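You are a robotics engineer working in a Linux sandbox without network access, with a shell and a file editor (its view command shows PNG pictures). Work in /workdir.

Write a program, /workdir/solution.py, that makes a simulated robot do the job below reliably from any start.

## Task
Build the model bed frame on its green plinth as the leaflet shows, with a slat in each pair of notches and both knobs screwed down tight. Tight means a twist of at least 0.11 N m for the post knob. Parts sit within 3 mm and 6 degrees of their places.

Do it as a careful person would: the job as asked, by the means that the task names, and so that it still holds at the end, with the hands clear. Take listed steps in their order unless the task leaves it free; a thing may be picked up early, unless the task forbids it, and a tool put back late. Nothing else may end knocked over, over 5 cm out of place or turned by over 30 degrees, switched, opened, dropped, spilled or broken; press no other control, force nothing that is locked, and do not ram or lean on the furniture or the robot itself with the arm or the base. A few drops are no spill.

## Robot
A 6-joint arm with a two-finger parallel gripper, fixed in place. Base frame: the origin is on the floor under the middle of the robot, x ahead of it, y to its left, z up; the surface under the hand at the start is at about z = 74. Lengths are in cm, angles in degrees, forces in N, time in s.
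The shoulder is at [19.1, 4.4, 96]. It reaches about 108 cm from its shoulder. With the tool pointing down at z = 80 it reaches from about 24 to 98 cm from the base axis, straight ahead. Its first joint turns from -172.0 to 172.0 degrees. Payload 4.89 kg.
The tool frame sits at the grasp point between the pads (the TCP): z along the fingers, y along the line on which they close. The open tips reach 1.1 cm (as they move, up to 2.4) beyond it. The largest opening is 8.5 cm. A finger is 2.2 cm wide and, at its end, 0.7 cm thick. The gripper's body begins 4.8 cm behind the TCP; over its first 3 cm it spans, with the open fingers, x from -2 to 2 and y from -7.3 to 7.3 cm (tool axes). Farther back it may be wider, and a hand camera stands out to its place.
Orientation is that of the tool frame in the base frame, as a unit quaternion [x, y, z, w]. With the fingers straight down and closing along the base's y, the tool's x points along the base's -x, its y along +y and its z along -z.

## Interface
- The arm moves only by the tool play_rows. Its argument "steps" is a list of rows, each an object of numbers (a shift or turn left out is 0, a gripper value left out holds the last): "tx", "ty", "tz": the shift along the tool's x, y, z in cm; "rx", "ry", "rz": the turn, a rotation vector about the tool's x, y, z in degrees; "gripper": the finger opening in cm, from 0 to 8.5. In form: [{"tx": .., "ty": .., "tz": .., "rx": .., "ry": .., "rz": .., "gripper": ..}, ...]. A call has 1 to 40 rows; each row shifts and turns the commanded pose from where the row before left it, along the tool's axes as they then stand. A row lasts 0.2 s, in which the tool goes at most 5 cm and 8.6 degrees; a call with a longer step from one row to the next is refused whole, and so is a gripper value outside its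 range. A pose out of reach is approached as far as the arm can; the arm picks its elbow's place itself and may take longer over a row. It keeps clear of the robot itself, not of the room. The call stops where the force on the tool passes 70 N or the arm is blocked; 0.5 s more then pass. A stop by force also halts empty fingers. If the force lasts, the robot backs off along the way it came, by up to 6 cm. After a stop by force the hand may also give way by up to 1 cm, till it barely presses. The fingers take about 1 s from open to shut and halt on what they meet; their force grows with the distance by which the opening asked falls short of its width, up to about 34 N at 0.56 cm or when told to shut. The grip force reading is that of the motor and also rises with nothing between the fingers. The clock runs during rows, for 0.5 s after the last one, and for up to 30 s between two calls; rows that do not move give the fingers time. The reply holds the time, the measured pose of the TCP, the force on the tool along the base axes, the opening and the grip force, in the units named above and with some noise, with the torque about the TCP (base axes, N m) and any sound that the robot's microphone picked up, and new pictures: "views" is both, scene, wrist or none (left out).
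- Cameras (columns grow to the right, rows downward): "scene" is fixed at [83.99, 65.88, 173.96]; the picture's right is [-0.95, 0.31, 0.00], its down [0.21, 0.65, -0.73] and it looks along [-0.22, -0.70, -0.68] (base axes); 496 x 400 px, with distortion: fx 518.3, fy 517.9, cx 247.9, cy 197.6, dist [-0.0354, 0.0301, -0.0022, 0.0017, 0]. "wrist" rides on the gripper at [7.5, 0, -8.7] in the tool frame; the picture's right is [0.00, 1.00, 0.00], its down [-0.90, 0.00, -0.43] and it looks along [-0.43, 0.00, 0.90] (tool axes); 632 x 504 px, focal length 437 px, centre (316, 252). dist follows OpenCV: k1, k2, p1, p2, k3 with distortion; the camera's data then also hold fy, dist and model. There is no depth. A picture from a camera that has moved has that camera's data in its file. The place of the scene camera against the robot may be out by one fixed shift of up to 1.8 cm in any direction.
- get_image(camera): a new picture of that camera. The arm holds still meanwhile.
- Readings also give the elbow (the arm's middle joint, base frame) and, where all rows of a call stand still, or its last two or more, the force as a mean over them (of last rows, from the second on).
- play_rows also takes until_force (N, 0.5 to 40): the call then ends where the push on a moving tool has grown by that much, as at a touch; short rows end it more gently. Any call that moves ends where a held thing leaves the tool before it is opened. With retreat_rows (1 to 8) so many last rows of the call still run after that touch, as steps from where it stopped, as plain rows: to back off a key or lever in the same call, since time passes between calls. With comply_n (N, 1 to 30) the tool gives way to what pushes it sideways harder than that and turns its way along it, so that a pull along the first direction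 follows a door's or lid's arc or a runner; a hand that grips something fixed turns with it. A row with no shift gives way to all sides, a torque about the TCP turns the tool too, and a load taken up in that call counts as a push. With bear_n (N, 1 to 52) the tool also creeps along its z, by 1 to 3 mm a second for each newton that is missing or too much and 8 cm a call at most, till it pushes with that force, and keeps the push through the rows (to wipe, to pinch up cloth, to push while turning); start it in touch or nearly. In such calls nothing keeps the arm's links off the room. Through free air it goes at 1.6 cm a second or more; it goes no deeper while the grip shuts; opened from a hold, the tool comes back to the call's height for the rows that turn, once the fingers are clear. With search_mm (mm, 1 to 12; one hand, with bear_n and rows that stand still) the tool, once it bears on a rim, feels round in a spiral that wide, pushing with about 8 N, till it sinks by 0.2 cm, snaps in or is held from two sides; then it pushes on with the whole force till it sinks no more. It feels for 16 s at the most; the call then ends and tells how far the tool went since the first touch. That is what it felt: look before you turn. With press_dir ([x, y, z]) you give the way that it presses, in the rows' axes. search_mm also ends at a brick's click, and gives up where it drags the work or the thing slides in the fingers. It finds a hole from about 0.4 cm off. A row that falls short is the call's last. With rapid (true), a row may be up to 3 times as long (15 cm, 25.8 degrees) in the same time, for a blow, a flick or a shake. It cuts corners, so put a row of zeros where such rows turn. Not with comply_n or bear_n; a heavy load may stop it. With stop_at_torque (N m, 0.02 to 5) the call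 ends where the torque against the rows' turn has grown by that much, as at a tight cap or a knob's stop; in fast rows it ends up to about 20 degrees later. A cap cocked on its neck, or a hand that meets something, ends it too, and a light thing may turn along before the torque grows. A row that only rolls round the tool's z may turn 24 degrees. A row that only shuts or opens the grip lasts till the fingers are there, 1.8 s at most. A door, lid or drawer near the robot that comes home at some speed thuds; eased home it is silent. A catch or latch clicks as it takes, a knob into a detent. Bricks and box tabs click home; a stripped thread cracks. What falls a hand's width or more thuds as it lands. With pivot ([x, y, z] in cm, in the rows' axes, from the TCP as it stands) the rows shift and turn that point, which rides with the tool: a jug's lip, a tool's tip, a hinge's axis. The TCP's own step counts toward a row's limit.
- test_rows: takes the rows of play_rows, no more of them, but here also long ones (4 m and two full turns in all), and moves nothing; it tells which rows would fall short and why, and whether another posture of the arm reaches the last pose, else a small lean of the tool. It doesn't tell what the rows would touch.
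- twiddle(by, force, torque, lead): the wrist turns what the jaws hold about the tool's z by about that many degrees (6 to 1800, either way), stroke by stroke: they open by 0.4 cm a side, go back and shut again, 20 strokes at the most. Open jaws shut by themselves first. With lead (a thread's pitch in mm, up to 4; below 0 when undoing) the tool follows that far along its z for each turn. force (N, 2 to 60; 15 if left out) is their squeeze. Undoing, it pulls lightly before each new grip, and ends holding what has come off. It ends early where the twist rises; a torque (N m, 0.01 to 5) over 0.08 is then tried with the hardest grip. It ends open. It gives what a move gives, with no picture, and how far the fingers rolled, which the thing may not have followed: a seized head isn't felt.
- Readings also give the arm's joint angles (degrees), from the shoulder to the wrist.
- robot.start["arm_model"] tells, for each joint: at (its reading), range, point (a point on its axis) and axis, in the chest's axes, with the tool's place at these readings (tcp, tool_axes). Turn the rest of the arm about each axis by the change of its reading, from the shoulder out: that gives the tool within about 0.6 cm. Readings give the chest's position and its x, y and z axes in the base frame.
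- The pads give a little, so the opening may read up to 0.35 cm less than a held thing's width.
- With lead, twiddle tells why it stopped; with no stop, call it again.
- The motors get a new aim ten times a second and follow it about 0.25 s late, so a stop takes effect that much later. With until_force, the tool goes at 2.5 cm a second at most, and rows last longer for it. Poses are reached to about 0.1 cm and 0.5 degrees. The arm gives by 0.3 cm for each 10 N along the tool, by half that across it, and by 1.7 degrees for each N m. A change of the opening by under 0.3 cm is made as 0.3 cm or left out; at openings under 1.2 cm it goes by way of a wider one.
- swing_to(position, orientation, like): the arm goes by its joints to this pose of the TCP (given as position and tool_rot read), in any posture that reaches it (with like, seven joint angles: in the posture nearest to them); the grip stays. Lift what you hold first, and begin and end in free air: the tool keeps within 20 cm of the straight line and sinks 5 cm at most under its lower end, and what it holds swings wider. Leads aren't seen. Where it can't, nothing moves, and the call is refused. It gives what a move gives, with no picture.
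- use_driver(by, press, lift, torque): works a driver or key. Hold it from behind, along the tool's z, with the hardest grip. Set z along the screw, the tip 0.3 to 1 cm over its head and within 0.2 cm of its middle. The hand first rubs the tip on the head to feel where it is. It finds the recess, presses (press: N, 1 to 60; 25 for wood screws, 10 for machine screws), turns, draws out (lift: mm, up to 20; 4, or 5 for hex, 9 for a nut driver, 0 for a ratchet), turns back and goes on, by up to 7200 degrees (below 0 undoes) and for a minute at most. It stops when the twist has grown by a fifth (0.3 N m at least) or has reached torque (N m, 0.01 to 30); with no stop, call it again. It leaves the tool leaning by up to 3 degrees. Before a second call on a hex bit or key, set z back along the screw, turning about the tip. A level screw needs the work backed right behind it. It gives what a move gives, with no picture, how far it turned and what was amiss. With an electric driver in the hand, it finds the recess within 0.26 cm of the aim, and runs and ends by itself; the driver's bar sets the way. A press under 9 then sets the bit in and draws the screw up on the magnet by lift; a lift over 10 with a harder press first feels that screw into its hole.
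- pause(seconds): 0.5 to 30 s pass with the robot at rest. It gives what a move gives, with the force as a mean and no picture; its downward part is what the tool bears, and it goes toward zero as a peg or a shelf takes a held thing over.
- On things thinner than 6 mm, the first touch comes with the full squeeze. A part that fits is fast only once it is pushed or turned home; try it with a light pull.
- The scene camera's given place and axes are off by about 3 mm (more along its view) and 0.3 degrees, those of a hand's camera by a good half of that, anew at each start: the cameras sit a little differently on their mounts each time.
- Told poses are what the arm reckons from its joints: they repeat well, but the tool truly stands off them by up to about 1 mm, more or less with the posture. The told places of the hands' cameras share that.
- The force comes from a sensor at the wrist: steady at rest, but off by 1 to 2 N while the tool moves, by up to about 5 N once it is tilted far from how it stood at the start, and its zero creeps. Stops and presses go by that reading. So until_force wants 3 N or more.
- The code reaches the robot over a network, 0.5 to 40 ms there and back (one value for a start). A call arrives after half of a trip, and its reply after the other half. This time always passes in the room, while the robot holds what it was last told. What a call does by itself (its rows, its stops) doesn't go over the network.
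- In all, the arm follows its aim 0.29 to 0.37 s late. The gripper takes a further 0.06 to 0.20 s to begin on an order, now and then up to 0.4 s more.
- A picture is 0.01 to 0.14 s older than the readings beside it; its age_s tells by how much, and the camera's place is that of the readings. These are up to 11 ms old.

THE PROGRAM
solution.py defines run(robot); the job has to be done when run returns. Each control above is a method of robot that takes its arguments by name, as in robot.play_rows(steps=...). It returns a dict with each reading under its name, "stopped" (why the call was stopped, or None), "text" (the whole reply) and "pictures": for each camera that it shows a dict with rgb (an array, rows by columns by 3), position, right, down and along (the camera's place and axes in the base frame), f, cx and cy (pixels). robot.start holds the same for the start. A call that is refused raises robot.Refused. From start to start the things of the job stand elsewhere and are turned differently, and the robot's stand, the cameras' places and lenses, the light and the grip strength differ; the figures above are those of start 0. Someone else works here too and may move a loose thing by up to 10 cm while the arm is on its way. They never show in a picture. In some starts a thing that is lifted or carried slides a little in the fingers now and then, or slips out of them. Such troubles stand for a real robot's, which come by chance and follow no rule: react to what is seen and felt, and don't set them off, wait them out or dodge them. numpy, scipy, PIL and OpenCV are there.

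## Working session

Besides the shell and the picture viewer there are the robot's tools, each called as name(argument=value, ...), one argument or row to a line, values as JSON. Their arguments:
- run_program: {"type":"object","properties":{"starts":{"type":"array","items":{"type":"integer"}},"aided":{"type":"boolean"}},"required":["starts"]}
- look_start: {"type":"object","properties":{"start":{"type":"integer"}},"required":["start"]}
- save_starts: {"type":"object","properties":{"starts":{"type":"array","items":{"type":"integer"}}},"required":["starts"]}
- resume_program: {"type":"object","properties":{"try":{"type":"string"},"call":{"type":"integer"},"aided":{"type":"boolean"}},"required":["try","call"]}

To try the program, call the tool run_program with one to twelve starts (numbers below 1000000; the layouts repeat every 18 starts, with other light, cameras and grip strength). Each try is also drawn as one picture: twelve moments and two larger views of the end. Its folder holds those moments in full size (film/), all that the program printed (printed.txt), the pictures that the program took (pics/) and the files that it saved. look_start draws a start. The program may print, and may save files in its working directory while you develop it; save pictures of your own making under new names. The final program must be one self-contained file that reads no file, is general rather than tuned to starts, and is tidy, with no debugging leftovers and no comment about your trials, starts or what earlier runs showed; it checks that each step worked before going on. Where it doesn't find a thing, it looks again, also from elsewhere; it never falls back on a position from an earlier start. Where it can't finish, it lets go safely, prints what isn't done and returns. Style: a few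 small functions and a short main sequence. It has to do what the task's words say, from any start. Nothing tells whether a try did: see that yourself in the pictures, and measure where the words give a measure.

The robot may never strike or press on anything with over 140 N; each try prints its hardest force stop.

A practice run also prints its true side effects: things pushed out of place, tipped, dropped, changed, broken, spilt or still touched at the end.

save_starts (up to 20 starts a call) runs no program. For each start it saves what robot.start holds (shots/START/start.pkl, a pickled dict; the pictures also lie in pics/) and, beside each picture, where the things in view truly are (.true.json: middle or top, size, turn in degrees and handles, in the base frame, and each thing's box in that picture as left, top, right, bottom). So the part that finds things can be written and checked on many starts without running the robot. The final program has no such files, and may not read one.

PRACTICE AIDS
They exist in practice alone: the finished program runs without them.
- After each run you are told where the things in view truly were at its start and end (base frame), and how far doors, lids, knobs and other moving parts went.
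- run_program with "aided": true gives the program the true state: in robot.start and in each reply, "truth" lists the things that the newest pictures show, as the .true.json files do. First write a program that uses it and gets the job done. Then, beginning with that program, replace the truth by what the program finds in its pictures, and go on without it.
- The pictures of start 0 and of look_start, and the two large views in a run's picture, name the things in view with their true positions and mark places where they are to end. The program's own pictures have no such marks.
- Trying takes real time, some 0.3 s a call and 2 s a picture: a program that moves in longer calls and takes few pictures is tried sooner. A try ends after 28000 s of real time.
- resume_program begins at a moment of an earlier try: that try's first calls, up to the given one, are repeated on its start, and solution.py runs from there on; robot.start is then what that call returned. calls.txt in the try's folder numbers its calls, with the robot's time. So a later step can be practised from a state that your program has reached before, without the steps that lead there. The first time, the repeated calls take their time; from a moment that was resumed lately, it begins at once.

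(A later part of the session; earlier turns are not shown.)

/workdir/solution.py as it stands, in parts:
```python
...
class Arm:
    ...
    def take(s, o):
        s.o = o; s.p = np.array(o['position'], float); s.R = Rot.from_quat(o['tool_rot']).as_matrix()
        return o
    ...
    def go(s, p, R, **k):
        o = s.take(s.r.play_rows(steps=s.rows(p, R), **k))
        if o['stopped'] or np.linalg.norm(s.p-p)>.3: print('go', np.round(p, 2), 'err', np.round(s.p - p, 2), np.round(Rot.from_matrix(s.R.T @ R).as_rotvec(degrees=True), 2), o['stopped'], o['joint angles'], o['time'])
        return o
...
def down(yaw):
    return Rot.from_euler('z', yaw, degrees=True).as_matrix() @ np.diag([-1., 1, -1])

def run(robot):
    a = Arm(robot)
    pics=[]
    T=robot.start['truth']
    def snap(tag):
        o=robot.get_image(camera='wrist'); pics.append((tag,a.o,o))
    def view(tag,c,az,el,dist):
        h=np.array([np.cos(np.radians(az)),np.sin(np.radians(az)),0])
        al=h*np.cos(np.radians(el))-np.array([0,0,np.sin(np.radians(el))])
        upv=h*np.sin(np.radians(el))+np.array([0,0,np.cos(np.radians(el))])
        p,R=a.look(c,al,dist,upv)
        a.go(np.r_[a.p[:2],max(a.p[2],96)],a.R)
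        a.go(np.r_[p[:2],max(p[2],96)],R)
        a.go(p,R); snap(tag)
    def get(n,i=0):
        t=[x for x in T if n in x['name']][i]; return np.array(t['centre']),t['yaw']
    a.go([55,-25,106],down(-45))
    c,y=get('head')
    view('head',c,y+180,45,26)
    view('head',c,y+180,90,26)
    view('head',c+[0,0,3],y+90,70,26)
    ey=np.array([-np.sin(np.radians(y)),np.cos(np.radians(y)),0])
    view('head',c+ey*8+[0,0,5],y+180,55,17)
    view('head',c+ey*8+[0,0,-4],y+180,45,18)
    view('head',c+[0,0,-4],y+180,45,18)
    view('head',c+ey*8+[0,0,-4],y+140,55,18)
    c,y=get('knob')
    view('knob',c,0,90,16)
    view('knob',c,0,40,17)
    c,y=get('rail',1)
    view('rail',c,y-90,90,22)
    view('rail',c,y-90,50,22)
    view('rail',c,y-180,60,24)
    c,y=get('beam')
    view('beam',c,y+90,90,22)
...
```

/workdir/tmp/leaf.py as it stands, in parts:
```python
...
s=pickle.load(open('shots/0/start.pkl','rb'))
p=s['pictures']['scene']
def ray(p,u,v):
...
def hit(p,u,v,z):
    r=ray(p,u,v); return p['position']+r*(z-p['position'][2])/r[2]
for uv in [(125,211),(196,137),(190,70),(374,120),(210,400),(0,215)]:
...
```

View /workdir/tmp/a.png

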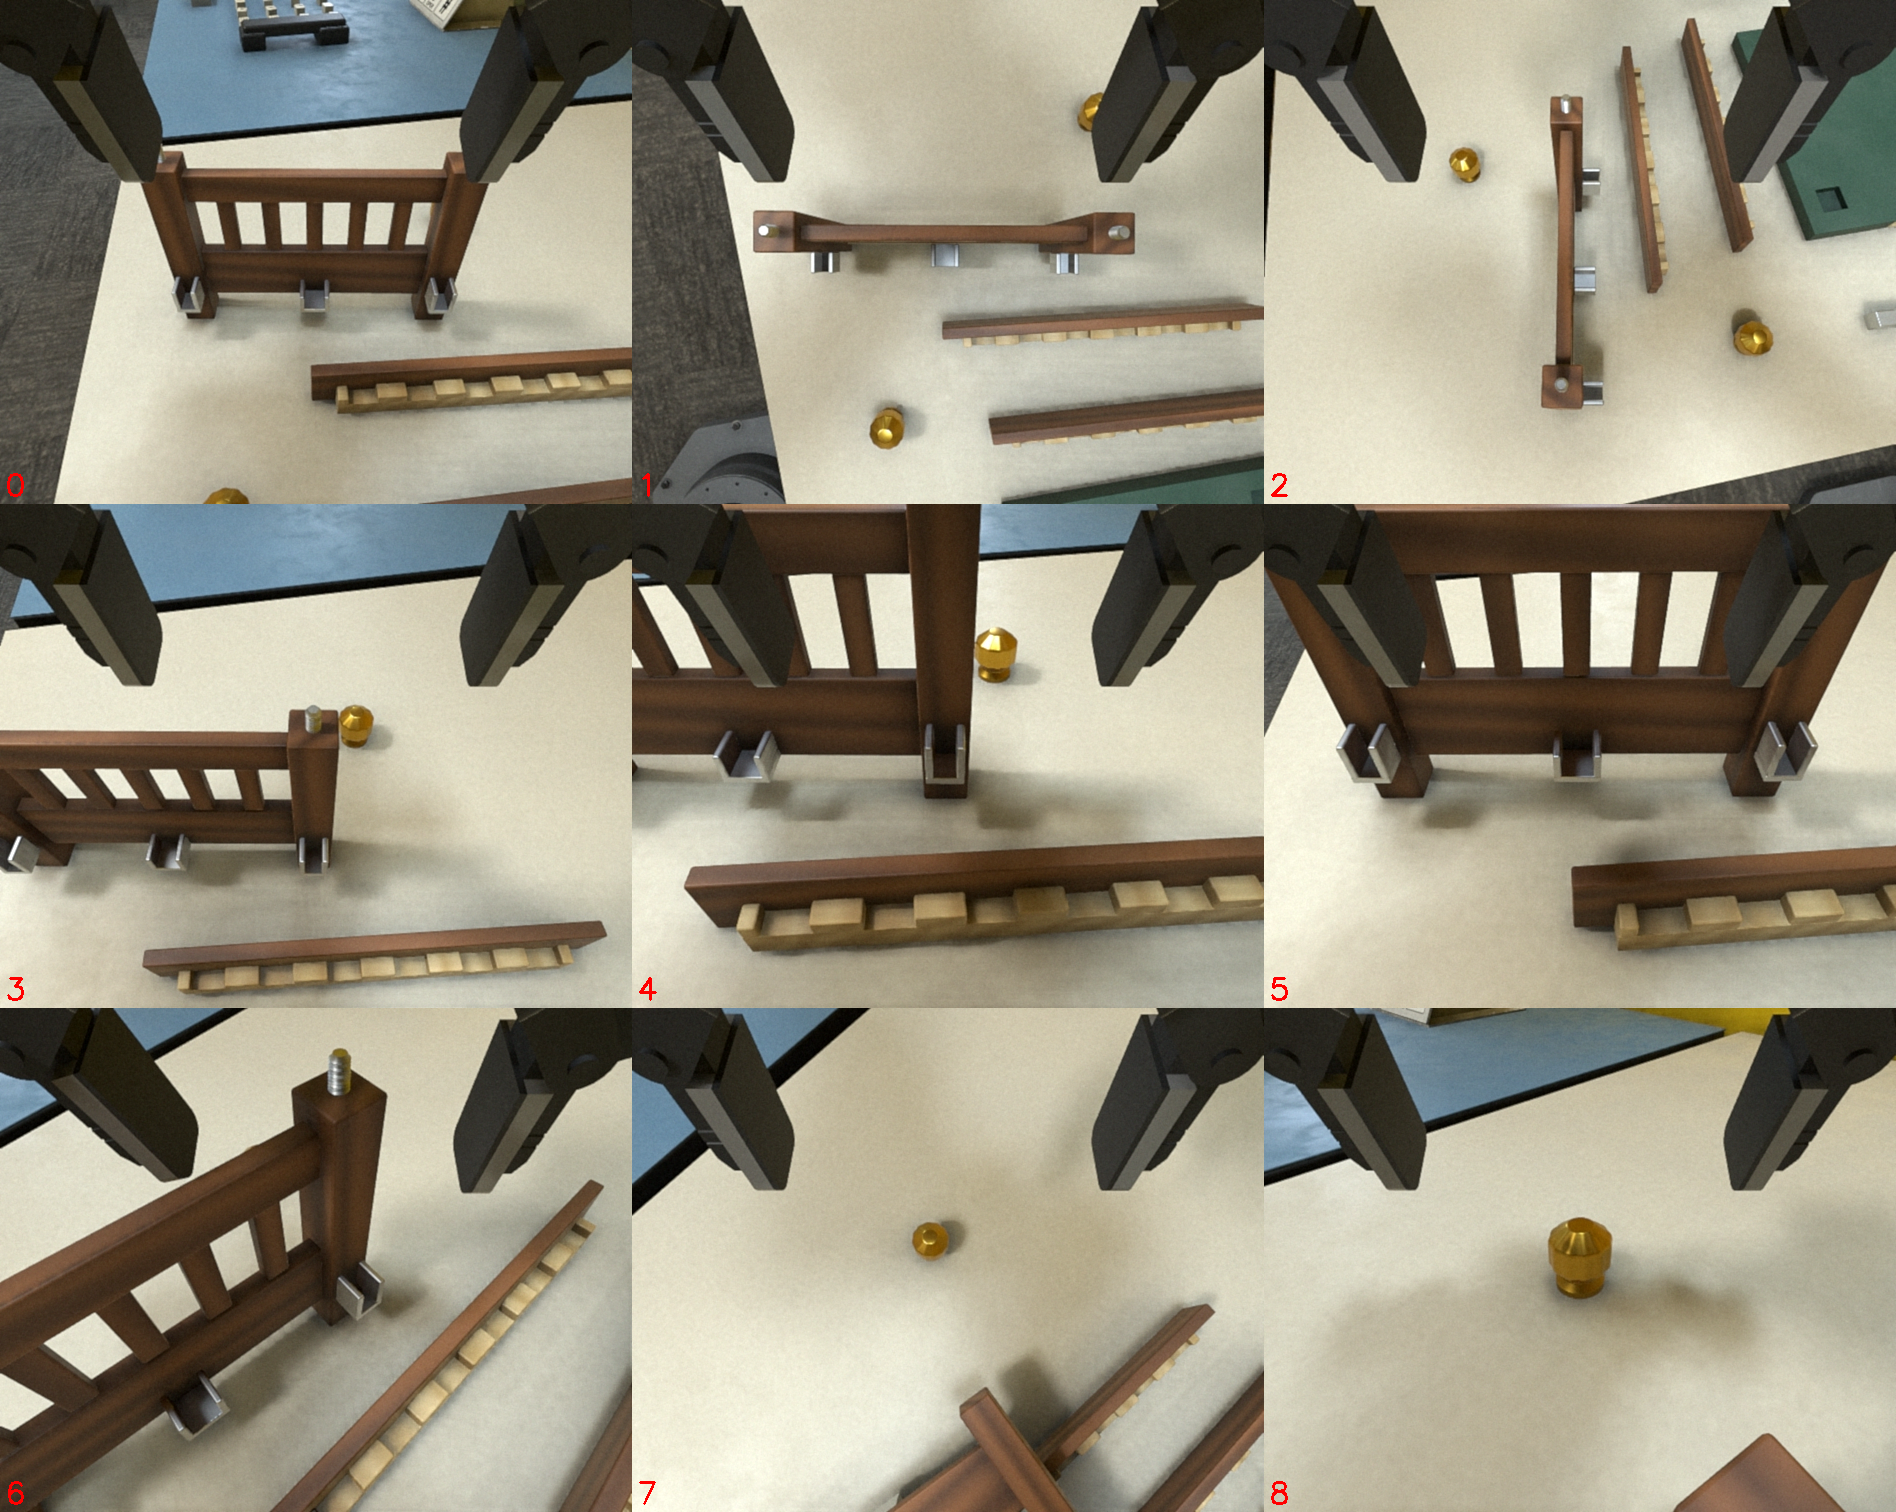

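View /workdir/tmp/b.png

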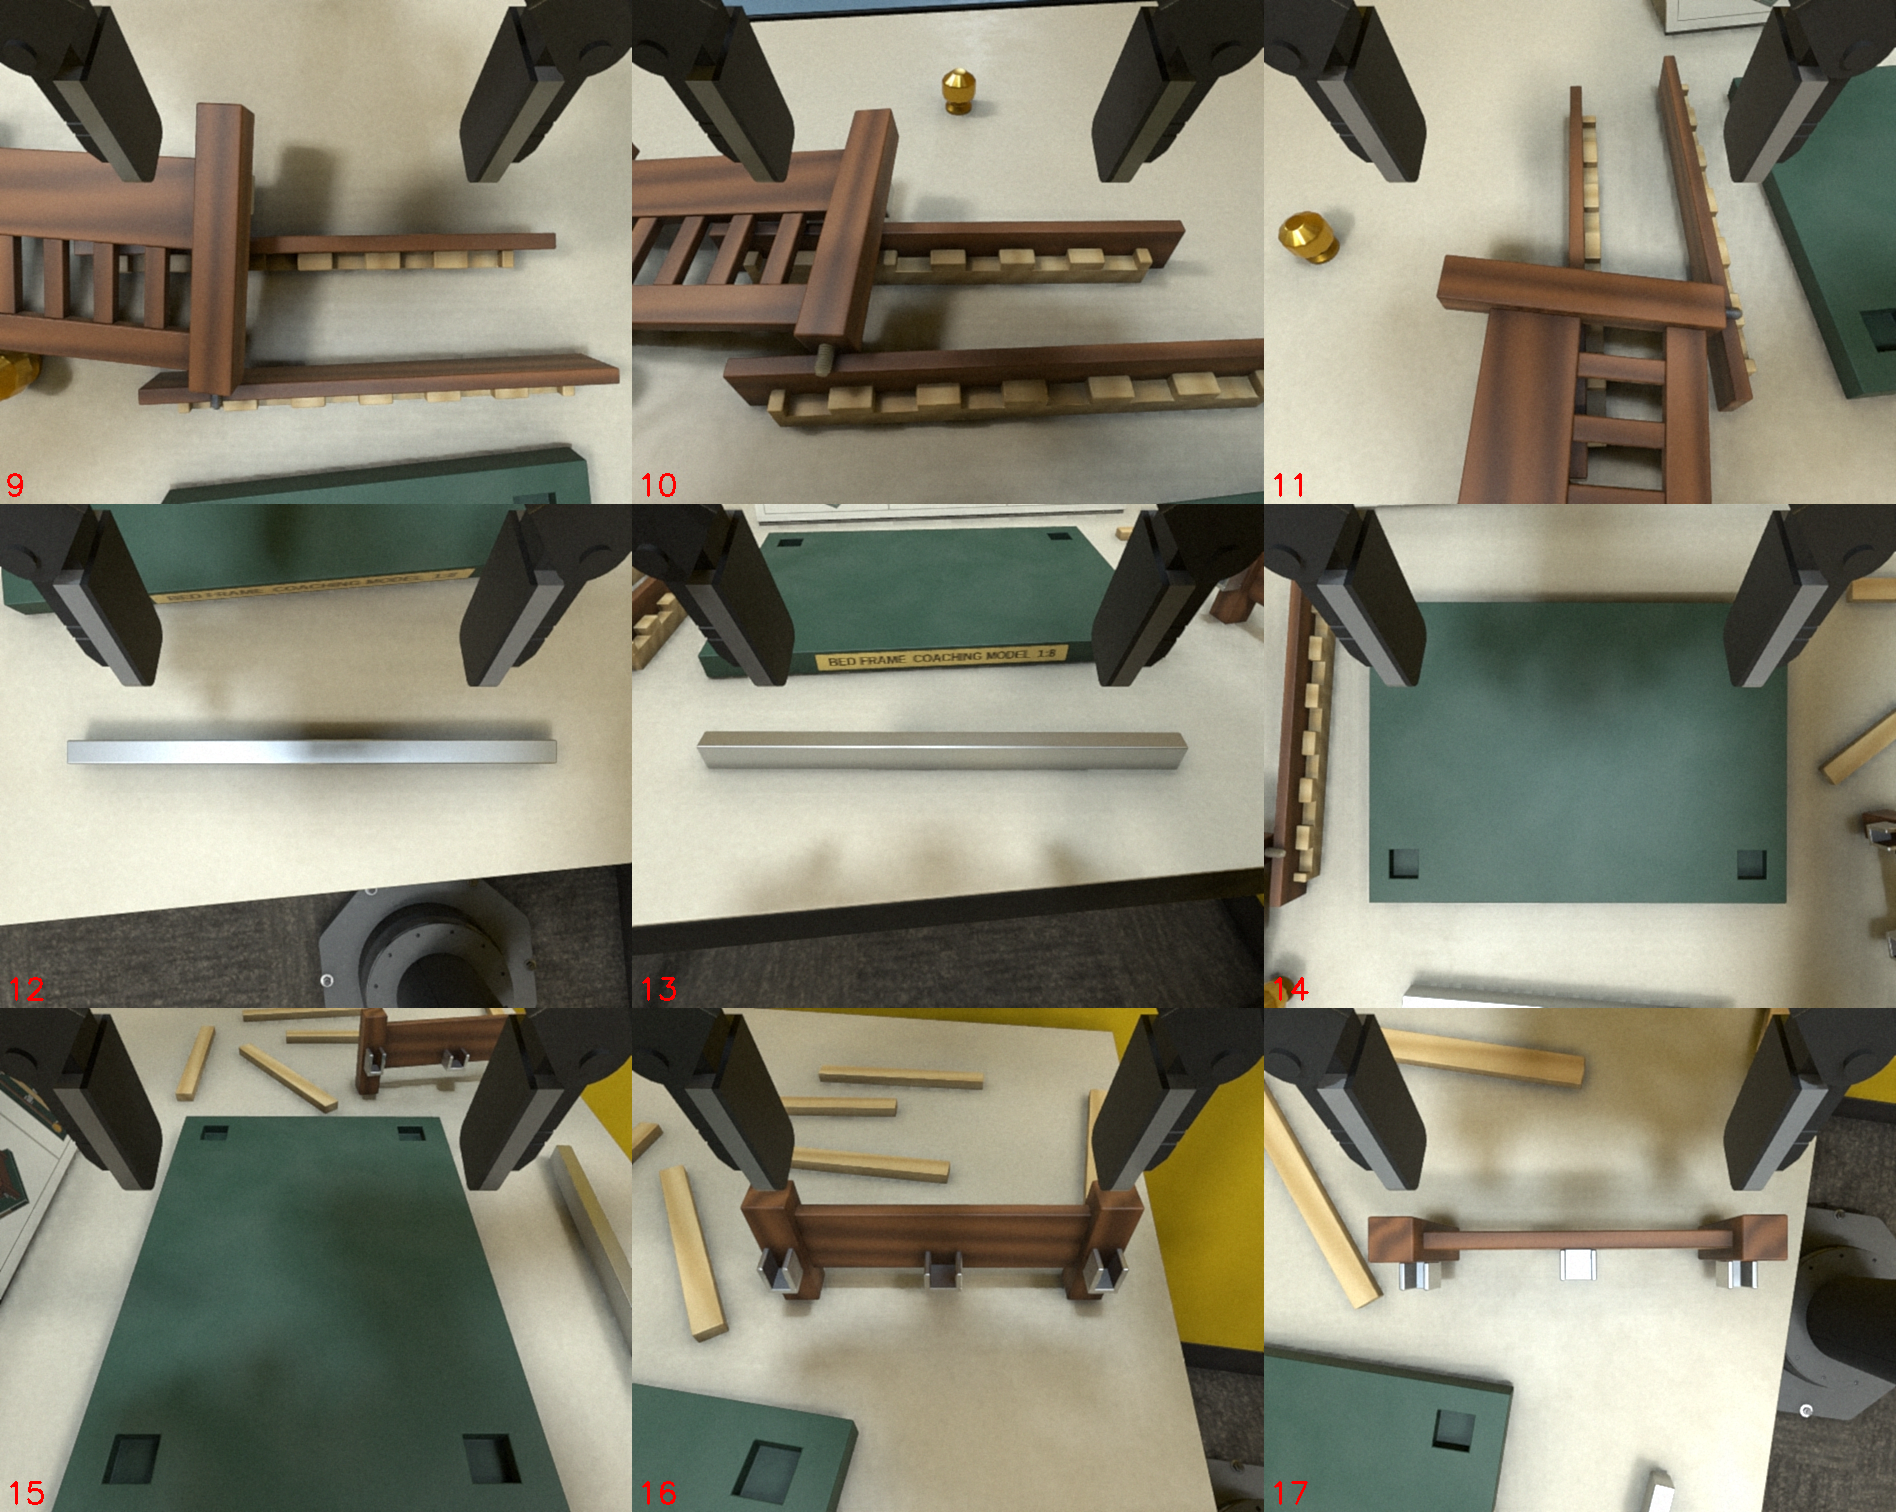

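```bash
cd /workdir; cp runs/005_start11/pics.pkl tmp/p11.pkl; cat > tmp/rect.py <<'E'
import pickle,cv2,numpy as np
P=pickle.load(open('tmp/p11.pkl','rb'))
def proj(p,X):
    d=X-p['position']; z=d@p['along']
    return np.stack([p['cx']+p['f']*(d@p['right'])/z,p['cy']+p['f']*(d@p['down'])/z],-1)
def rect(p,o,a,b,ra,rb,s=40):
    A=np.arange(ra[0],ra[1],1/s);B=np.arange(rb[1],rb[0],-1/s)
    X=o+A[None,:,None]*a+B[:,None,None]*b
    uv=proj(p,X).astype(np.float32)
    im=cv2.remap(p['rgb'][...,::-1],uv[...,0],uv[...,1],cv2.INTER_CUBIC)
    im=(255*(im/255.)**.7).astype(np.uint8)
    for v in range(int(np.ceil(ra[0])),int(ra[1])+1):
        x=int(round((v-ra[0])*s)); im[::4,x:x+1]=(255,255,0); cv2.putText(im,str(v),(x+2,12),0,.4,(255,0,0))
    for v in range(int(np.ceil(rb[0])),int(rb[1])+1):
        y=int(round((rb[1]-v)*s)); im[y:y+1,::4]=(255,255,0); cv2.putText(im,str(v),(2,y-2),0,.4,(255,0,0))
    return im
def fr(c,yaw):
    y=np.radians(yaw); return np.array([c[0],c[1],74.]),np.array([np.cos(y),np.sin(y),0]),np.array([-np.sin(y),np.cos(y),0]),np.array([0,0,1.])
pic=lambda i:P[i][2]['pictures']['wrist']
if __name__=='__main__':
    o,x,y,z=fr((77.3,-2.5),-146); o=o-.7*x
    a=rect(pic(0),o+.4*x,y,z,(-10,10),(-1,14.5))
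    b=rect(pic(5),o+2.4*x,y,z,(-10,10),(-1,5))
    o,x,y,z=fr((34.8,-41.4),53); o=o-.7*x
    c=rect(pic(16),o+.4*x,y,z,(-10,10),(-1,8))
    o,x,y,z=fr((79,-14.9),128)
    d=rect(pic(3),o+.85*y,-x,z,(-10,10),(-.5,3.5))
    e=rect(pic(4),o+.85*y,-x,z,(-12,8),(-.5,3.5))
    f=rect(pic(9),o+1.2*z,-x,-y,(-8,12),(-2,2.5))
    L=np.vstack([a,b]);R=np.vstack([c,d,e,f])
    h=max(len(L),len(R)); pad=lambda m:np.vstack([m,np.zeros((h-len(m),m.shape[1],3),np.uint8)])
    cv2.imwrite('tmp/a.png',np.hstack([pad(L),pad(R)]))
E
python3 tmp/rect.py
```

```text
(no output)
```

View /workdir/tmp/a.png

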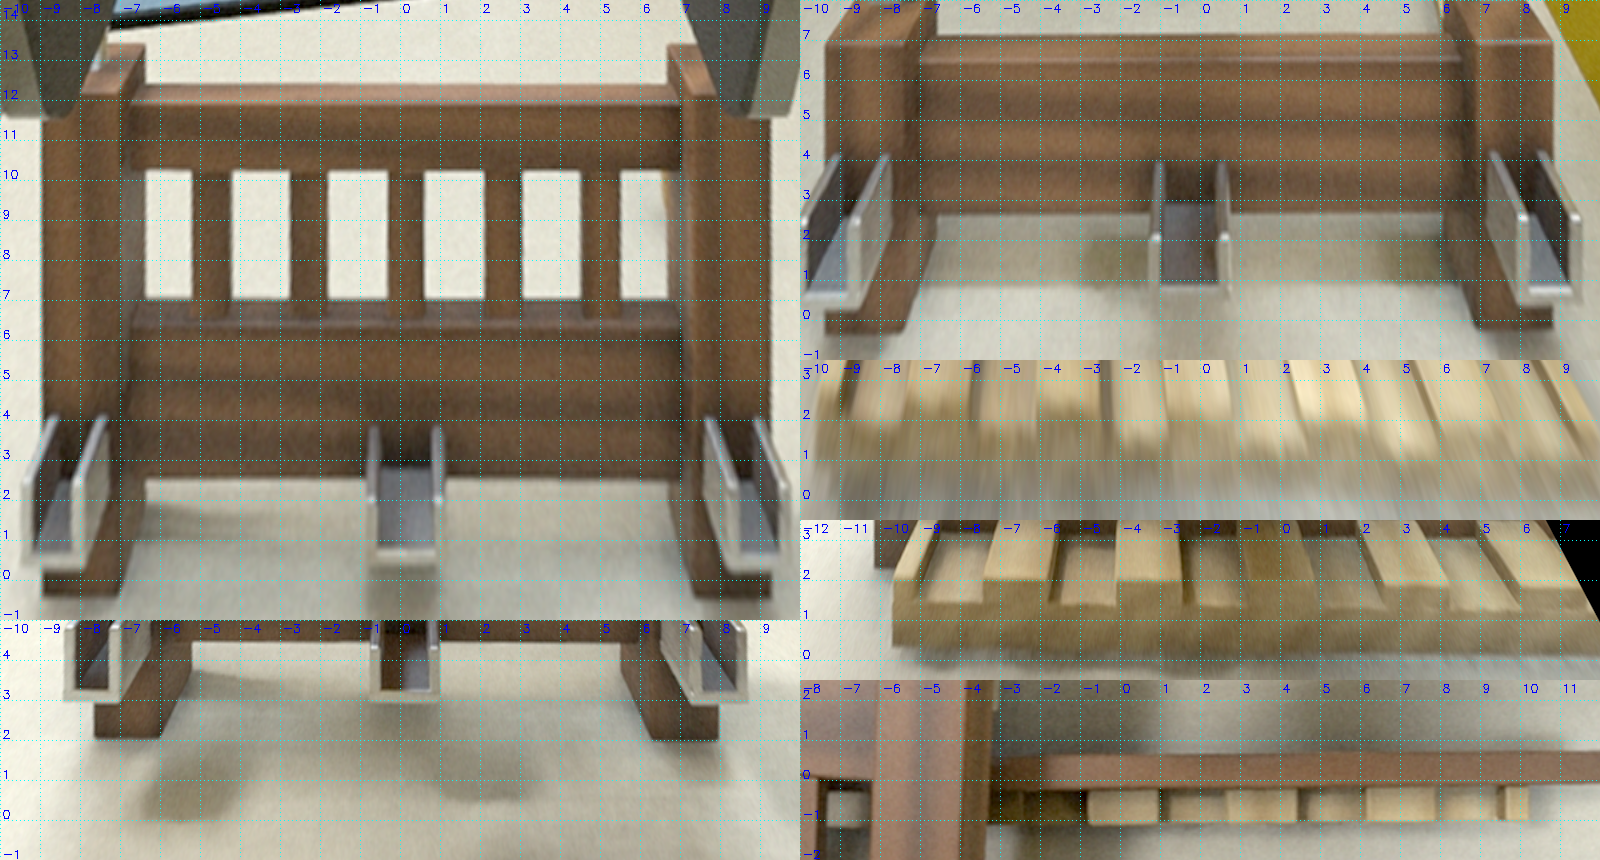

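```bash
cd /workdir; python3 - <<'E'
s=open('solution.py').read()
i=s.index('def run(robot)')
open('tmp/base.py','w').write(s[:i])
s=s[:i]+'''def run(robot):
    a = Arm(robot)
    pics=[]
    def rep(tag,p,R):
        print(tag,np.round(a.p-p,2),np.round(Rot.from_matrix(R.T@a.R).as_rotvec(degrees=True),2),a.o['wrist_force'],a.o['time'])
    rng=np.random.default_rng(0)
    for k in range(4):
        p=np.array([60,-25,100.])+rng.uniform(-10,10,3)*[1,1,.3]; R=down(rng.uniform(-120,30))
        a.go(p,R); rep('move',p,R)
        a.take(robot.pause(seconds=1)); rep(' pause',p,R)
        a.take(robot.play_rows(steps=[{'tx':0}]*3)); rep(' still',p,R)
        for j in range(3):
            a.go(p,R); rep(' corr',p,R)
    c=robot.start['pictures']['scene']
    p=c['position']+c['along']*40+c['down']*6
    yaw=np.degrees(np.arctan2(c['along'][1],c['along'][0]))
    print(p,yaw)
    a.go([55,10,p[2]],down(-45))
    for yw,g in ((yaw+180-90,8.5),(yaw+180,8.5),(yaw+180,3),(yaw+180,1.6),(yaw+180,.8)):
        a.go(a.p,down(0)) if g==8.5 else None
        a.go(p,down(yw))
        a.take(robot.play_rows(steps=[{'gripper':g}]))
        a.take(robot.play_rows(steps=[{'tx':0}]*3))
        print(g,a.o['grip_width'],a.o['finger_force'],a.o['time'])
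        pics.append((a.o,robot.get_image(camera='scene'),robot.get_image(camera='wrist')))
    pickle.dump(pics,open('pics.pkl','wb'))
'''
open('solution.py','w').write(s)
E
```

```text
(no output)
```

run_program(
  starts=[3],
)

```text
start 3: the program ran to its end; ended at 61 s after 52 calls; force stops 0; side effects: none; picture: runs/006_start3/film.png
truly, at the start (base frame, cm): model plinth middle [66.1, -34.0, 74.9], turned -136.0 degrees; model headboard middle [93.6, -4.2, 80.8], turned 10.0 degrees; model footboard middle [51.8, -47.2, 77.6], turned 45.0 degrees; side rail middle [77.4, -16.8, 75.5], turned 141.0 degrees; side rail middle [79.5, -10.0, 75.5], turned -41.0 degrees; center beam middle [52.1, -21.7, 74.8], turned -133.0 degrees; bed slat middle [41.9, -46.3, 74.4], turned 38.0 degrees; bed slat middle [55.8, -24.1, 74.4], turned 142.0 degrees; bed slat middle [31.6, -48.9, 74.4], turned -124.0 degrees; bed slat middle [60.1, -61.5, 74.4], turned 145.0 degrees; bed slat middle [50.3, -75.7, 74.4], turned 72.0 degrees; bed slat middle [44.8, -64.9, 74.4], turned 120.0 degrees; post knob middle [89.8, -20.4, 75.4], turned -130.0 degrees; post knob middle [80.0, 3.6, 75.4], turned -89.0 degrees
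truly, at the end (base frame, cm): model plinth middle [66.1, -34.0, 74.9], turned -136.0 degrees; model headboard middle [93.6, -4.2, 80.8], turned 10.0 degrees; model footboard middle [51.8, -47.2, 77.6], turned 45.0 degrees; side rail middle [77.4, -16.8, 75.5], turned 141.0 degrees; side rail middle [79.5, -10.0, 75.5], turned -41.0 degrees; center beam middle [52.1, -21.7, 74.8], turned -133.0 degrees; bed slat middle [41.9, -46.3, 74.4], turned 38.0 degrees; bed slat middle [55.8, -24.1, 74.4], turned 142.0 degrees; bed slat middle [31.6, -48.9, 74.4], turned -124.0 degrees; bed slat middle [50.3, -75.7, 74.4], turned 72.0 degrees; bed slat middle [44.8, -64.9, 74.4], turned 120.0 degrees; post knob middle [89.8, -20.4, 75.4], turned -130.0 degrees; post knob middle [80.0, 3.6, 75.4], turned -89.0 degrees
move [-0.01 -0.03  0.01] [-0.1  -0.06 -0.2 ] [-0.7, -0.3, 0.4] 3.8
 pause [-0.01 -0.02  0.  ] [ 0.06 -0.1  -0.2 ] [-0.3, -0.1, 0.3] 5.3
 still [-0.01 -0.02  0.  ] [ 0.06 -0.1  -0.2 ] [-0.7, -0.1, 0.1] 6.6
 corr [-0.01 -0.02  0.  ] [ 0.06 -0.1  -0.2 ] [-0.4, -0.1, 0.5] 7.5
 corr [ 0.   -0.03  0.  ] [-0.04 -0.16  0.37] [-0.8, 0.0, 0.4] 8.4
 corr [ 0.   -0.03  0.01] [ 0.18  0.37 -0.04] [-0.8, -0.3, 0.0] 9.3
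move [-0.05  0.06 -0.03] [ 0.22 -0.14  0.09] [0.0, 0.0, -0.4] 12.8
 pause [-0.05  0.05 -0.03] [ 0.22 -0.14  0.21] [-0.6, -0.4, -0.2] 14.3
 still [-0.05  0.06 -0.04] [ 0.22 -0.14  0.21] [0.1, -0.3, -0.3] 15.7
 corr [0.05 0.04 0.05] [ 0.22 -0.14 -0.25] [-0.8, -0.2, 0.0] 16.6
 corr [-0.03 -0.08 -0.03] [-0.34  0.03  0.09] [-0.3, -0.3, 0.0] 17.5
 corr [-0.03 -0.07 -0.04] [-0.34  0.03  0.21] [-0.6, -0.1, 0.1] 18.4
move [0.02 0.07 0.01] [ 0.02 -0.26 -0.36] [-0.5, -0.2, 0.1] 21.9
 pause [0.02 0.06 0.02] [ 0.02 -0.26 -0.26] [-0.2, -0.4, -0.3] 23.4
 still [0.02 0.06 0.02] [ 0.02 -0.26 -0.26] [0.0, -0.1, -0.4] 24.7
 corr [0.02 0.06 0.02] [-0.04 -0.16  0.15] [-0.1, 0.0, -0.1] 25.6
 corr [ 0.03 -0.02 -0.05] [ 0.04  0.16 -0.26] [-0.7, 0.1, -0.3] 26.5
 corr [-0.06 -0.02  0.03] [ 0.1   0.06 -0.26] [-0.1, 0.2, -0.1] 27.4
move [-0.11 -0.04 -0.01] [0.   0.   0.16] [-0.4, -0.5, 0.2] 29.2
 pause [-0.11 -0.    0.  ] [-0.09 -0.24  0.24] [-0.7, 0.1, -0.2] 30.7
 still [-0.11 -0.    0.  ] [-0.09 -0.24  0.24] [-0.5, 0.3, 0.1] 32.0
 corr [-0.01  0.01 -0.01] [-0.09 -0.24  0.24] [-1.0, 0.2, 0.2] 32.9
 corr [-0.01  0.01 -0.01] [-0.07  0.41 -0.25] [-0.4, 0.1, -0.5] 33.8
 corr [ 0.06 -0.1   0.06] [-0.01 -0.16  0.24] [-0.5, 0.1, 0.0] 34.7
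[ 68.367   23.1628 109.397 ] -91.4834786537103
8.5 8.52 0.1 43.4
8.5 8.52 0.1 49.7
3 3.0 0.2 53.8
1.6 1.6 0.0 57.2
0.8 0.79 0.1 60.5
```

```bash
cd /workdir; python3 - <<'E'
import pickle,cv2,numpy as np,sys
sys.path.insert(0,'tmp')
from rect import *
from scipy.spatial.transform import Rotation as Rot
P=pickle.load(open('runs/006_start3/pics.pkl','rb'))
out=[]
for i in (0,1,2,4):
    a,s,w=P[i]; R=Rot.from_quat(a['tool_rot']).as_matrix(); p=s['pictures']['scene']
    ax=R[:,0] if abs(R[:,0]@p['right'])>.7 else R[:,1]
    out.append(rect(p,np.array(a['position']),ax,-R[:,2],(-12,12) if i==0 else (-9,9),(-4,22),s=24))
cv2.imwrite('tmp/a.png',np.hstack(out))
E
cp tmp/base.py solution.py; cat >> solution.py <<'E'
def run(robot):
    a = Arm(robot)
    p=np.array([65,-35,90.]); R=down(-60)
    a.go(p+[0,0,10],R); a.go(p,R)
    def err(): return np.r_[R.T@(a.p-p),Rot.from_matrix(R.T@a.R).as_rotvec(degrees=True)]
    for key,st,ix in (('rz',.1,5),('ty',.03,1),('rx',.1,3)):
        c=0; out=[]
        for sg in [1]*8+[-1]*14+[1]*6:
            a.take(robot.play_rows(steps=[{key:st*sg}])); c+=st*sg
            out.append('%.2f:%.2f'%(c,err()[ix]))
        print(key,' '.join(out))
    rng=np.random.default_rng(0)
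    for mode in ('plain','slow'):
      for k in range(6):
        p0,R0=p,R
        p=np.array([60,-25,90.])+rng.uniform(-10,10,3)*[1,1,.3]; R=down(rng.uniform(-120,30))
        a.p,a.R=p0,R0
        rows=a.rows(p,R)
        if mode=='slow':
            last=rows.pop(); rows+=[{k:v*f for k,v in last.items()} for f in (.5,.25,.125,.0625,.0625)]
        a.take(robot.play_rows(steps=rows)); print(mode,np.round(err(),2))
E
```

```text
(no output)
```

run_program(
  starts=[3],
)

```text
start 3: the program ran to its end; ended at 112 s after 98 calls; force stops 0; side effects: none; picture: runs/007_start3/film.png
truly, at the start (base frame, cm): model plinth middle [66.1, -34.0, 74.9], turned -136.0 degrees; model headboard middle [93.6, -4.2, 80.8], turned 10.0 degrees; model footboard middle [51.8, -47.2, 77.6], turned 45.0 degrees; side rail middle [77.4, -16.8, 75.5], turned 141.0 degrees; side rail middle [79.5, -10.0, 75.5], turned -41.0 degrees; center beam middle [52.1, -21.7, 74.8], turned -133.0 degrees; bed slat middle [41.9, -46.3, 74.4], turned 38.0 degrees; bed slat middle [55.8, -24.1, 74.4], turned 142.0 degrees; bed slat middle [31.6, -48.9, 74.4], turned -124.0 degrees; bed slat middle [60.1, -61.5, 74.4], turned 145.0 degrees; bed slat middle [50.3, -75.7, 74.4], turned 72.0 degrees; bed slat middle [44.8, -64.9, 74.4], turned 120.0 degrees; post knob middle [89.8, -20.4, 75.4], turned -130.0 degrees; post knob middle [80.0, 3.6, 75.4], turned -89.0 degrees
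truly, at the end (base frame, cm): model plinth middle [66.1, -34.0, 74.9], turned -136.0 degrees; model headboard middle [93.6, -4.2, 80.8], turned 10.0 degrees; model footboard middle [51.8, -47.2, 77.6], turned 45.0 degrees; side rail middle [77.4, -16.8, 75.5], turned 141.0 degrees; side rail middle [79.5, -10.0, 75.5], turned -41.0 degrees; center beam middle [52.1, -21.7, 74.8], turned -133.0 degrees; bed slat middle [41.9, -46.3, 74.4], turned 38.0 degrees; bed slat middle [55.8, -24.1, 74.4], turned 142.0 degrees; bed slat middle [31.6, -48.9, 74.4], turned -124.0 degrees; bed slat middle [60.1, -61.5, 74.4], turned 145.0 degrees; bed slat middle [44.8, -64.9, 74.4], turned 120.0 degrees; post knob middle [89.8, -20.4, 75.4], turned -130.0 degrees; post knob middle [80.0, 3.6, 75.4], turned -89.0 degrees
rz 0.10:-0.10 0.20:0.41 0.30:0.41 0.40:0.41 0.50:0.41 0.60:0.41 0.70:0.93 0.80:0.93 0.70:0.93 0.60:0.93 0.50:0.51 0.40:0.41 0.30:0.41 0.20:0.41 0.10:0.41 0.00:-0.10 -0.10:-0.10 -0.20:0.00 -0.30:-0.10 -0.40:0.00 -0.50:-0.57 -0.60:-0.51 -0.50:-0.51 -0.40:-0.51 -0.30:0.00 -0.20:0.00 -0.10:0.00 -0.00:0.00
ty 0.03:0.10 0.06:0.10 0.09:0.10 0.12:0.22 0.15:0.21 0.18:0.21 0.21:0.28 0.24:0.28 0.21:0.28 0.18:0.28 0.15:0.21 0.12:0.22 0.09:0.22 0.06:0.14 0.03:0.15 0.00:0.09 -0.03:0.09 -0.06:0.01 -0.09:0.01 -0.12:0.01 -0.15:0.01 -0.18:-0.09 -0.15:-0.07 -0.12:-0.07 -0.09:0.00 -0.06:0.05 -0.03:0.02 0.00:0.02
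rx 0.10:-0.10 0.20:-0.10 0.30:0.47 0.40:0.47 0.50:0.47 0.60:0.47 0.70:0.47 0.80:0.47 0.70:0.47 0.60:0.47 0.50:0.47 0.40:0.47 0.30:0.47 0.20:0.47 0.10:0.14 0.00:0.14 -0.10:0.14 -0.20:0.14 -0.30:0.14 -0.40:-0.51 -0.50:-0.41 -0.60:-0.41 -0.50:-0.41 -0.40:-0.41 -0.30:-0.41 -0.20:-0.41 -0.10:-0.41 -0.00:0.11
plain [ 0.1   0.01  0.01  0.06 -0.1   0.06]
plain [-0.07  0.09  0.08  0.33 -0.15  0.21]
plain [ 0.17  0.05  0.03 -0.04 -0.16  0.15]
plain [ 0.01  0.02  0.04 -0.16  0.01  0.24]
plain [0.05 0.09 0.03 0.05 0.1  0.38]
plain [-0.    0.16 -0.01  0.    0.    0.15]
slow [-0.11  0.21  0.02 -0.08 -0.14  0.05]
slow [ 0.19  0.11 -0.01  0.35 -0.08 -0.07]
slow [ 0.24  0.13 -0.04  0.12 -0.23 -0.04]
slow [ 0.31  0.14 -0.03 -0.13 -0.19  0.16]
slow [ 0.32  0.04 -0.   -0.04 -0.25  0.07]
slow [ 0.21  0.25 -0.05  0.31 -0.19  0.3 ]
```

View /workdir/tmp/a.png

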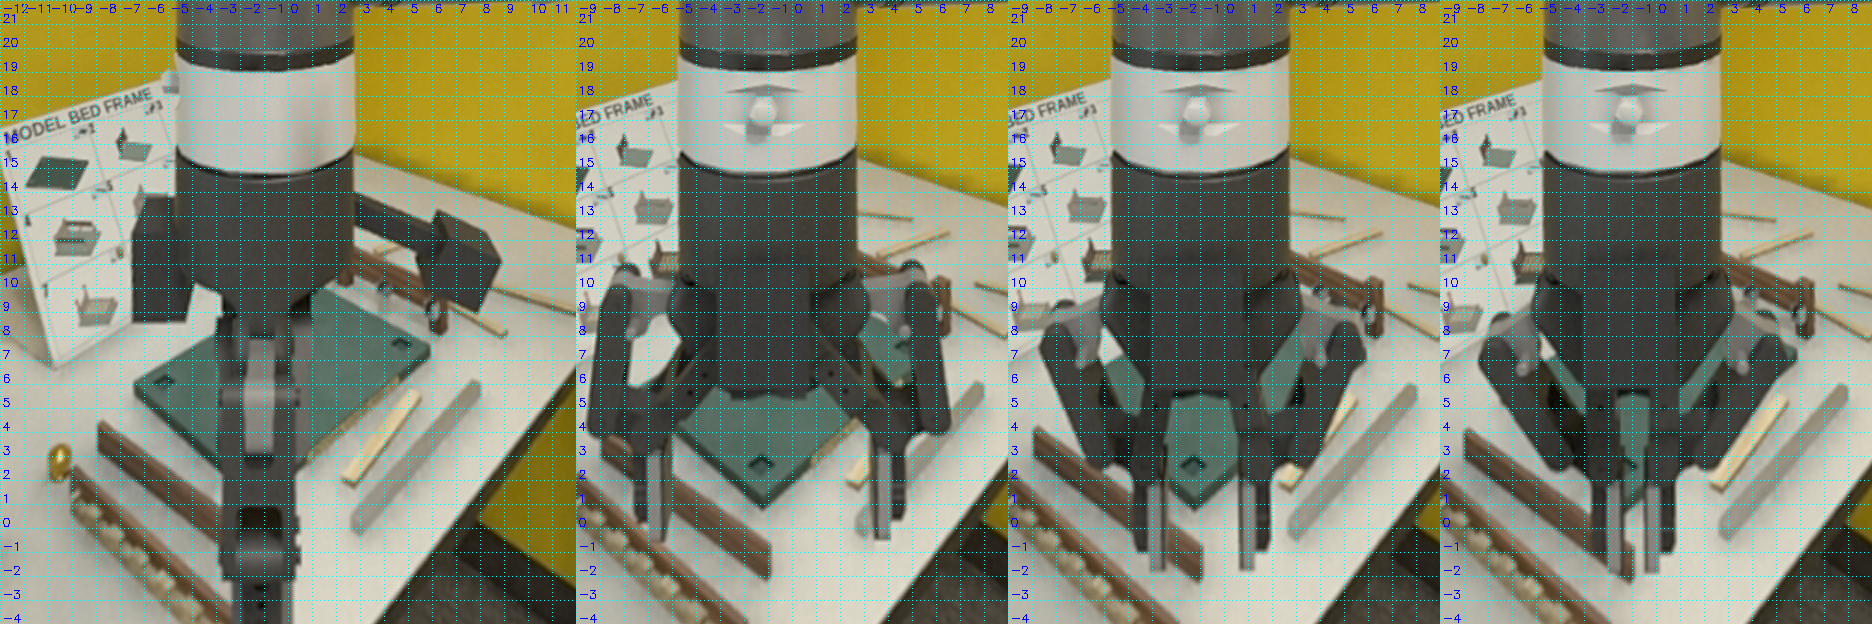

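```bash
cd /workdir; cp tmp/base.py solution.py; cat >> solution.py <<'E'
def run(robot):
    a = Arm(robot)
    print(a.p, a.o['tool_rot'])
    p=np.array([65,-35,90.]); R=down(-60)
    a.go(p+[0,0,10],R); a.go(p,R)
    def st(): return np.round(np.r_[a.p,Rot.from_matrix(a.R@down(0).T).as_euler('ZYX',degrees=True)],2)
    print(st())
    for k in range(6):
        a.take(robot.play_rows(steps=[{'rz':3.17}])); print('rz',st())
    for k in range(6):
        a.take(robot.play_rows(steps=[{'tx':1.234}])); print('tx',st())
    for k in range(4):
        a.take(robot.play_rows(steps=[{'tz':.234}])); print('tz',st())
    for k in range(4):
        a.take(robot.play_rows(steps=[{'rx':3.17}])); print('rx',st())
    a.take(robot.play_rows(steps=[{'rx':-3.17}]*4)); print('rx',st())
    for k in range(4):
        a.take(robot.play_rows(steps=[{'rz':.17}],pivot=[1,0,0])); print('piv',st())
    for k in range(4):
        a.take(robot.play_rows(steps=[{'rz':.17,'tz':.03}],until_force=5)); print('until',st())
    for k in range(4):
        a.take(robot.play_rows(steps=[{'rz':.17,'tz':.03}],comply_n=10)); print('comply',st())
    for k in range(4):
        P=np.array([65,-35,90.])+k*.33; R=down(-60+k*7.13)
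        o=a.take(robot.swing_to(position=list(P),orientation=list(Rot.from_matrix(R).as_quat()),like=a.o['joint angles'])); print('swing',P[0],-60+k*7.13,st(),o['time'])
    print(o['text'])
E
```

```text
(no output)
```

run_program(
  starts=[3],
)

```text
start 3: the program ran to its end; ended at 41 s after 39 calls; force stops 0; side effects: none; picture: runs/008_start3/film.png
truly, at the start (base frame, cm): model plinth middle [66.1, -34.0, 74.9], turned -136.0 degrees; model headboard middle [93.6, -4.2, 80.8], turned 10.0 degrees; model footboard middle [51.8, -47.2, 77.6], turned 45.0 degrees; side rail middle [77.4, -16.8, 75.5], turned 141.0 degrees; side rail middle [79.5, -10.0, 75.5], turned -41.0 degrees; center beam middle [52.1, -21.7, 74.8], turned -133.0 degrees; bed slat middle [41.9, -46.3, 74.4], turned 38.0 degrees; bed slat middle [55.8, -24.1, 74.4], turned 142.0 degrees; bed slat middle [31.6, -48.9, 74.4], turned -124.0 degrees; bed slat middle [60.1, -61.5, 74.4], turned 145.0 degrees; bed slat middle [50.3, -75.7, 74.4], turned 72.0 degrees; bed slat middle [44.8, -64.9, 74.4], turned 120.0 degrees; post knob middle [89.8, -20.4, 75.4], turned -130.0 degrees; post knob middle [80.0, 3.6, 75.4], turned -89.0 degrees
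truly, at the end (base frame, cm): model plinth middle [66.1, -34.0, 74.9], turned -136.0 degrees; model headboard middle [93.6, -4.2, 80.8], turned 10.0 degrees; model footboard middle [51.8, -47.2, 77.6], turned 45.0 degrees; side rail middle [77.4, -16.8, 75.5], turned 141.0 degrees; side rail middle [79.5, -10.0, 75.5], turned -41.0 degrees; center beam middle [52.1, -21.7, 74.8], turned -133.0 degrees; bed slat middle [41.9, -46.3, 74.4], turned 38.0 degrees; bed slat middle [55.8, -24.1, 74.4], turned 142.0 degrees; bed slat middle [31.6, -48.9, 74.4], turned -124.0 degrees; bed slat middle [60.1, -61.5, 74.4], turned 145.0 degrees; bed slat middle [50.3, -75.7, 74.4], turned 72.0 degrees; bed slat middle [44.8, -64.9, 74.4], turned 120.0 degrees; post knob middle [89.8, -20.4, 75.4], turned -130.0 degrees; post knob middle [80.0, 3.6, 75.4], turned -89.0 degrees; bed frame leaflet middle [88.6, -57.8, 87.3], turned -130.0 degrees
-0.23  -0.11]
rz [ 65.09 -34.92  89.99 -79.29  -0.23  -0.1 ]
tx [ 64.81 -33.74  89.96 -79.29  -0.23  -0.1 ]
tx [ 64.54 -32.57  89.94 -79.29  -0.23  -0.1 ]
tx [ 64.36 -31.33  89.92 -79.29  -0.23  -0.1 ]
tx [ 64.11 -30.08  89.95 -79.29  -0.23  -0.1 ]
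tx [ 63.86 -28.91  89.94 -79.29  -0.23  -0.1 ]
tx [ 63.7  -27.68  89.92 -79.29  -0.23  -0.1 ]
tz [ 6.367e+01 -2.767e+01  8.972e+01 -7.929e+01 -7.000e-02 -9.000e-02]
tz [ 6.369e+01 -2.768e+01  8.952e+01 -7.929e+01 -7.000e-02 -9.000e-02]
tz [ 6.368e+01 -2.767e+01  8.922e+01 -7.929e+01 -7.000e-02 -9.000e-02]
tz [ 6.367e+01 -2.767e+01  8.903e+01 -7.929e+01 -7.000e-02 -9.000e-02]
rx [ 6.362e+01 -2.768e+01  8.904e+01 -7.920e+01 -3.000e-02 -3.100e+00]
rx [ 63.68 -27.66  89.03 -79.29   0.27  -6.33]
rx [ 6.362e+01 -2.772e+01  8.903e+01 -7.917e+01  6.000e-02 -9.280e+00]
rx [ 63.66 -27.7   89.03 -79.2   -0.28 -12.58]
rx [ 6.366e+01 -2.768e+01  8.904e+01 -7.913e+01  9.000e-02 -7.000e-02]
piv [ 6.366e+01 -2.769e+01  8.906e+01 -7.929e+01  9.000e-02 -7.000e-02]
piv [ 6.366e+01 -2.769e+01  8.905e+01 -7.929e+01  9.000e-02 -7.000e-02]
piv [ 6.366e+01 -2.768e+01  8.905e+01 -7.970e+01  9.000e-02 -7.000e-02]
piv [ 6.366e+01 -2.769e+01  8.905e+01 -7.970e+01  9.000e-02 -7.000e-02]
until [ 6.366e+01 -2.768e+01  8.905e+01 -7.970e+01  9.000e-02 -7.000e-02]
until [ 6.366e+01 -2.769e+01  8.895e+01 -8.018e+01  9.000e-02 -7.000e-02]
until [ 6.366e+01 -2.770e+01  8.895e+01 -8.018e+01  9.000e-02 -7.000e-02]
until [ 6.366e+01 -2.769e+01  8.895e+01 -8.018e+01  9.000e-02 -7.000e-02]
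comply [ 6.368e+01 -2.768e+01  8.883e+01 -8.076e+01  9.000e-02 -7.000e-02]
comply [ 6.368e+01 -2.768e+01  8.883e+01 -8.067e+01  9.000e-02 -7.000e-02]
comply [ 6.368e+01 -2.769e+01  8.883e+01 -8.067e+01  9.000e-02 -7.000e-02]
comply [ 6.367e+01 -2.768e+01  8.875e+01 -8.124e+01  9.000e-02 -7.000e-02]
swing 65.0 -60.0 [ 6.503e+01 -3.501e+01  8.999e+01 -6.026e+01  1.000e-01 -6.000e-02] 37.5
swing 65.33 -52.87 [ 6.538e+01 -3.460e+01  9.031e+01 -5.272e+01  1.000e-01 -5.000e-02] 38.6
swing 65.66 -45.74 [ 65.7  -34.31  90.71 -45.8    0.     0.  ] 39.6
swing 65.99 -38.61 [ 66.01 -33.95  90.95 -38.68   0.     0.  ] 40.7
time: 40.7
position: [66.01, -33.95, 90.95]
tool_rot: [0.331, 0.943, 0.0, 0.0]
wrist_force: [-0.7, -0.5, -0.3]
ft_torque: [0.06, -0.09, -0.02]
grip_width: 8.52
finger_force: 0.2
joint angles: [-40.7, 31.7, 0.0, 84.0, 115.6, 90.0, -2.0]
elbow: [23.43, -14.0, 132.2]
chest position: [0.0, -0.02, 96.0]
chest axes: [[1.0, 0.0, 0.0], [0.0, 1.0, 0.0], [0.0, 0.0, 1.0]]
```

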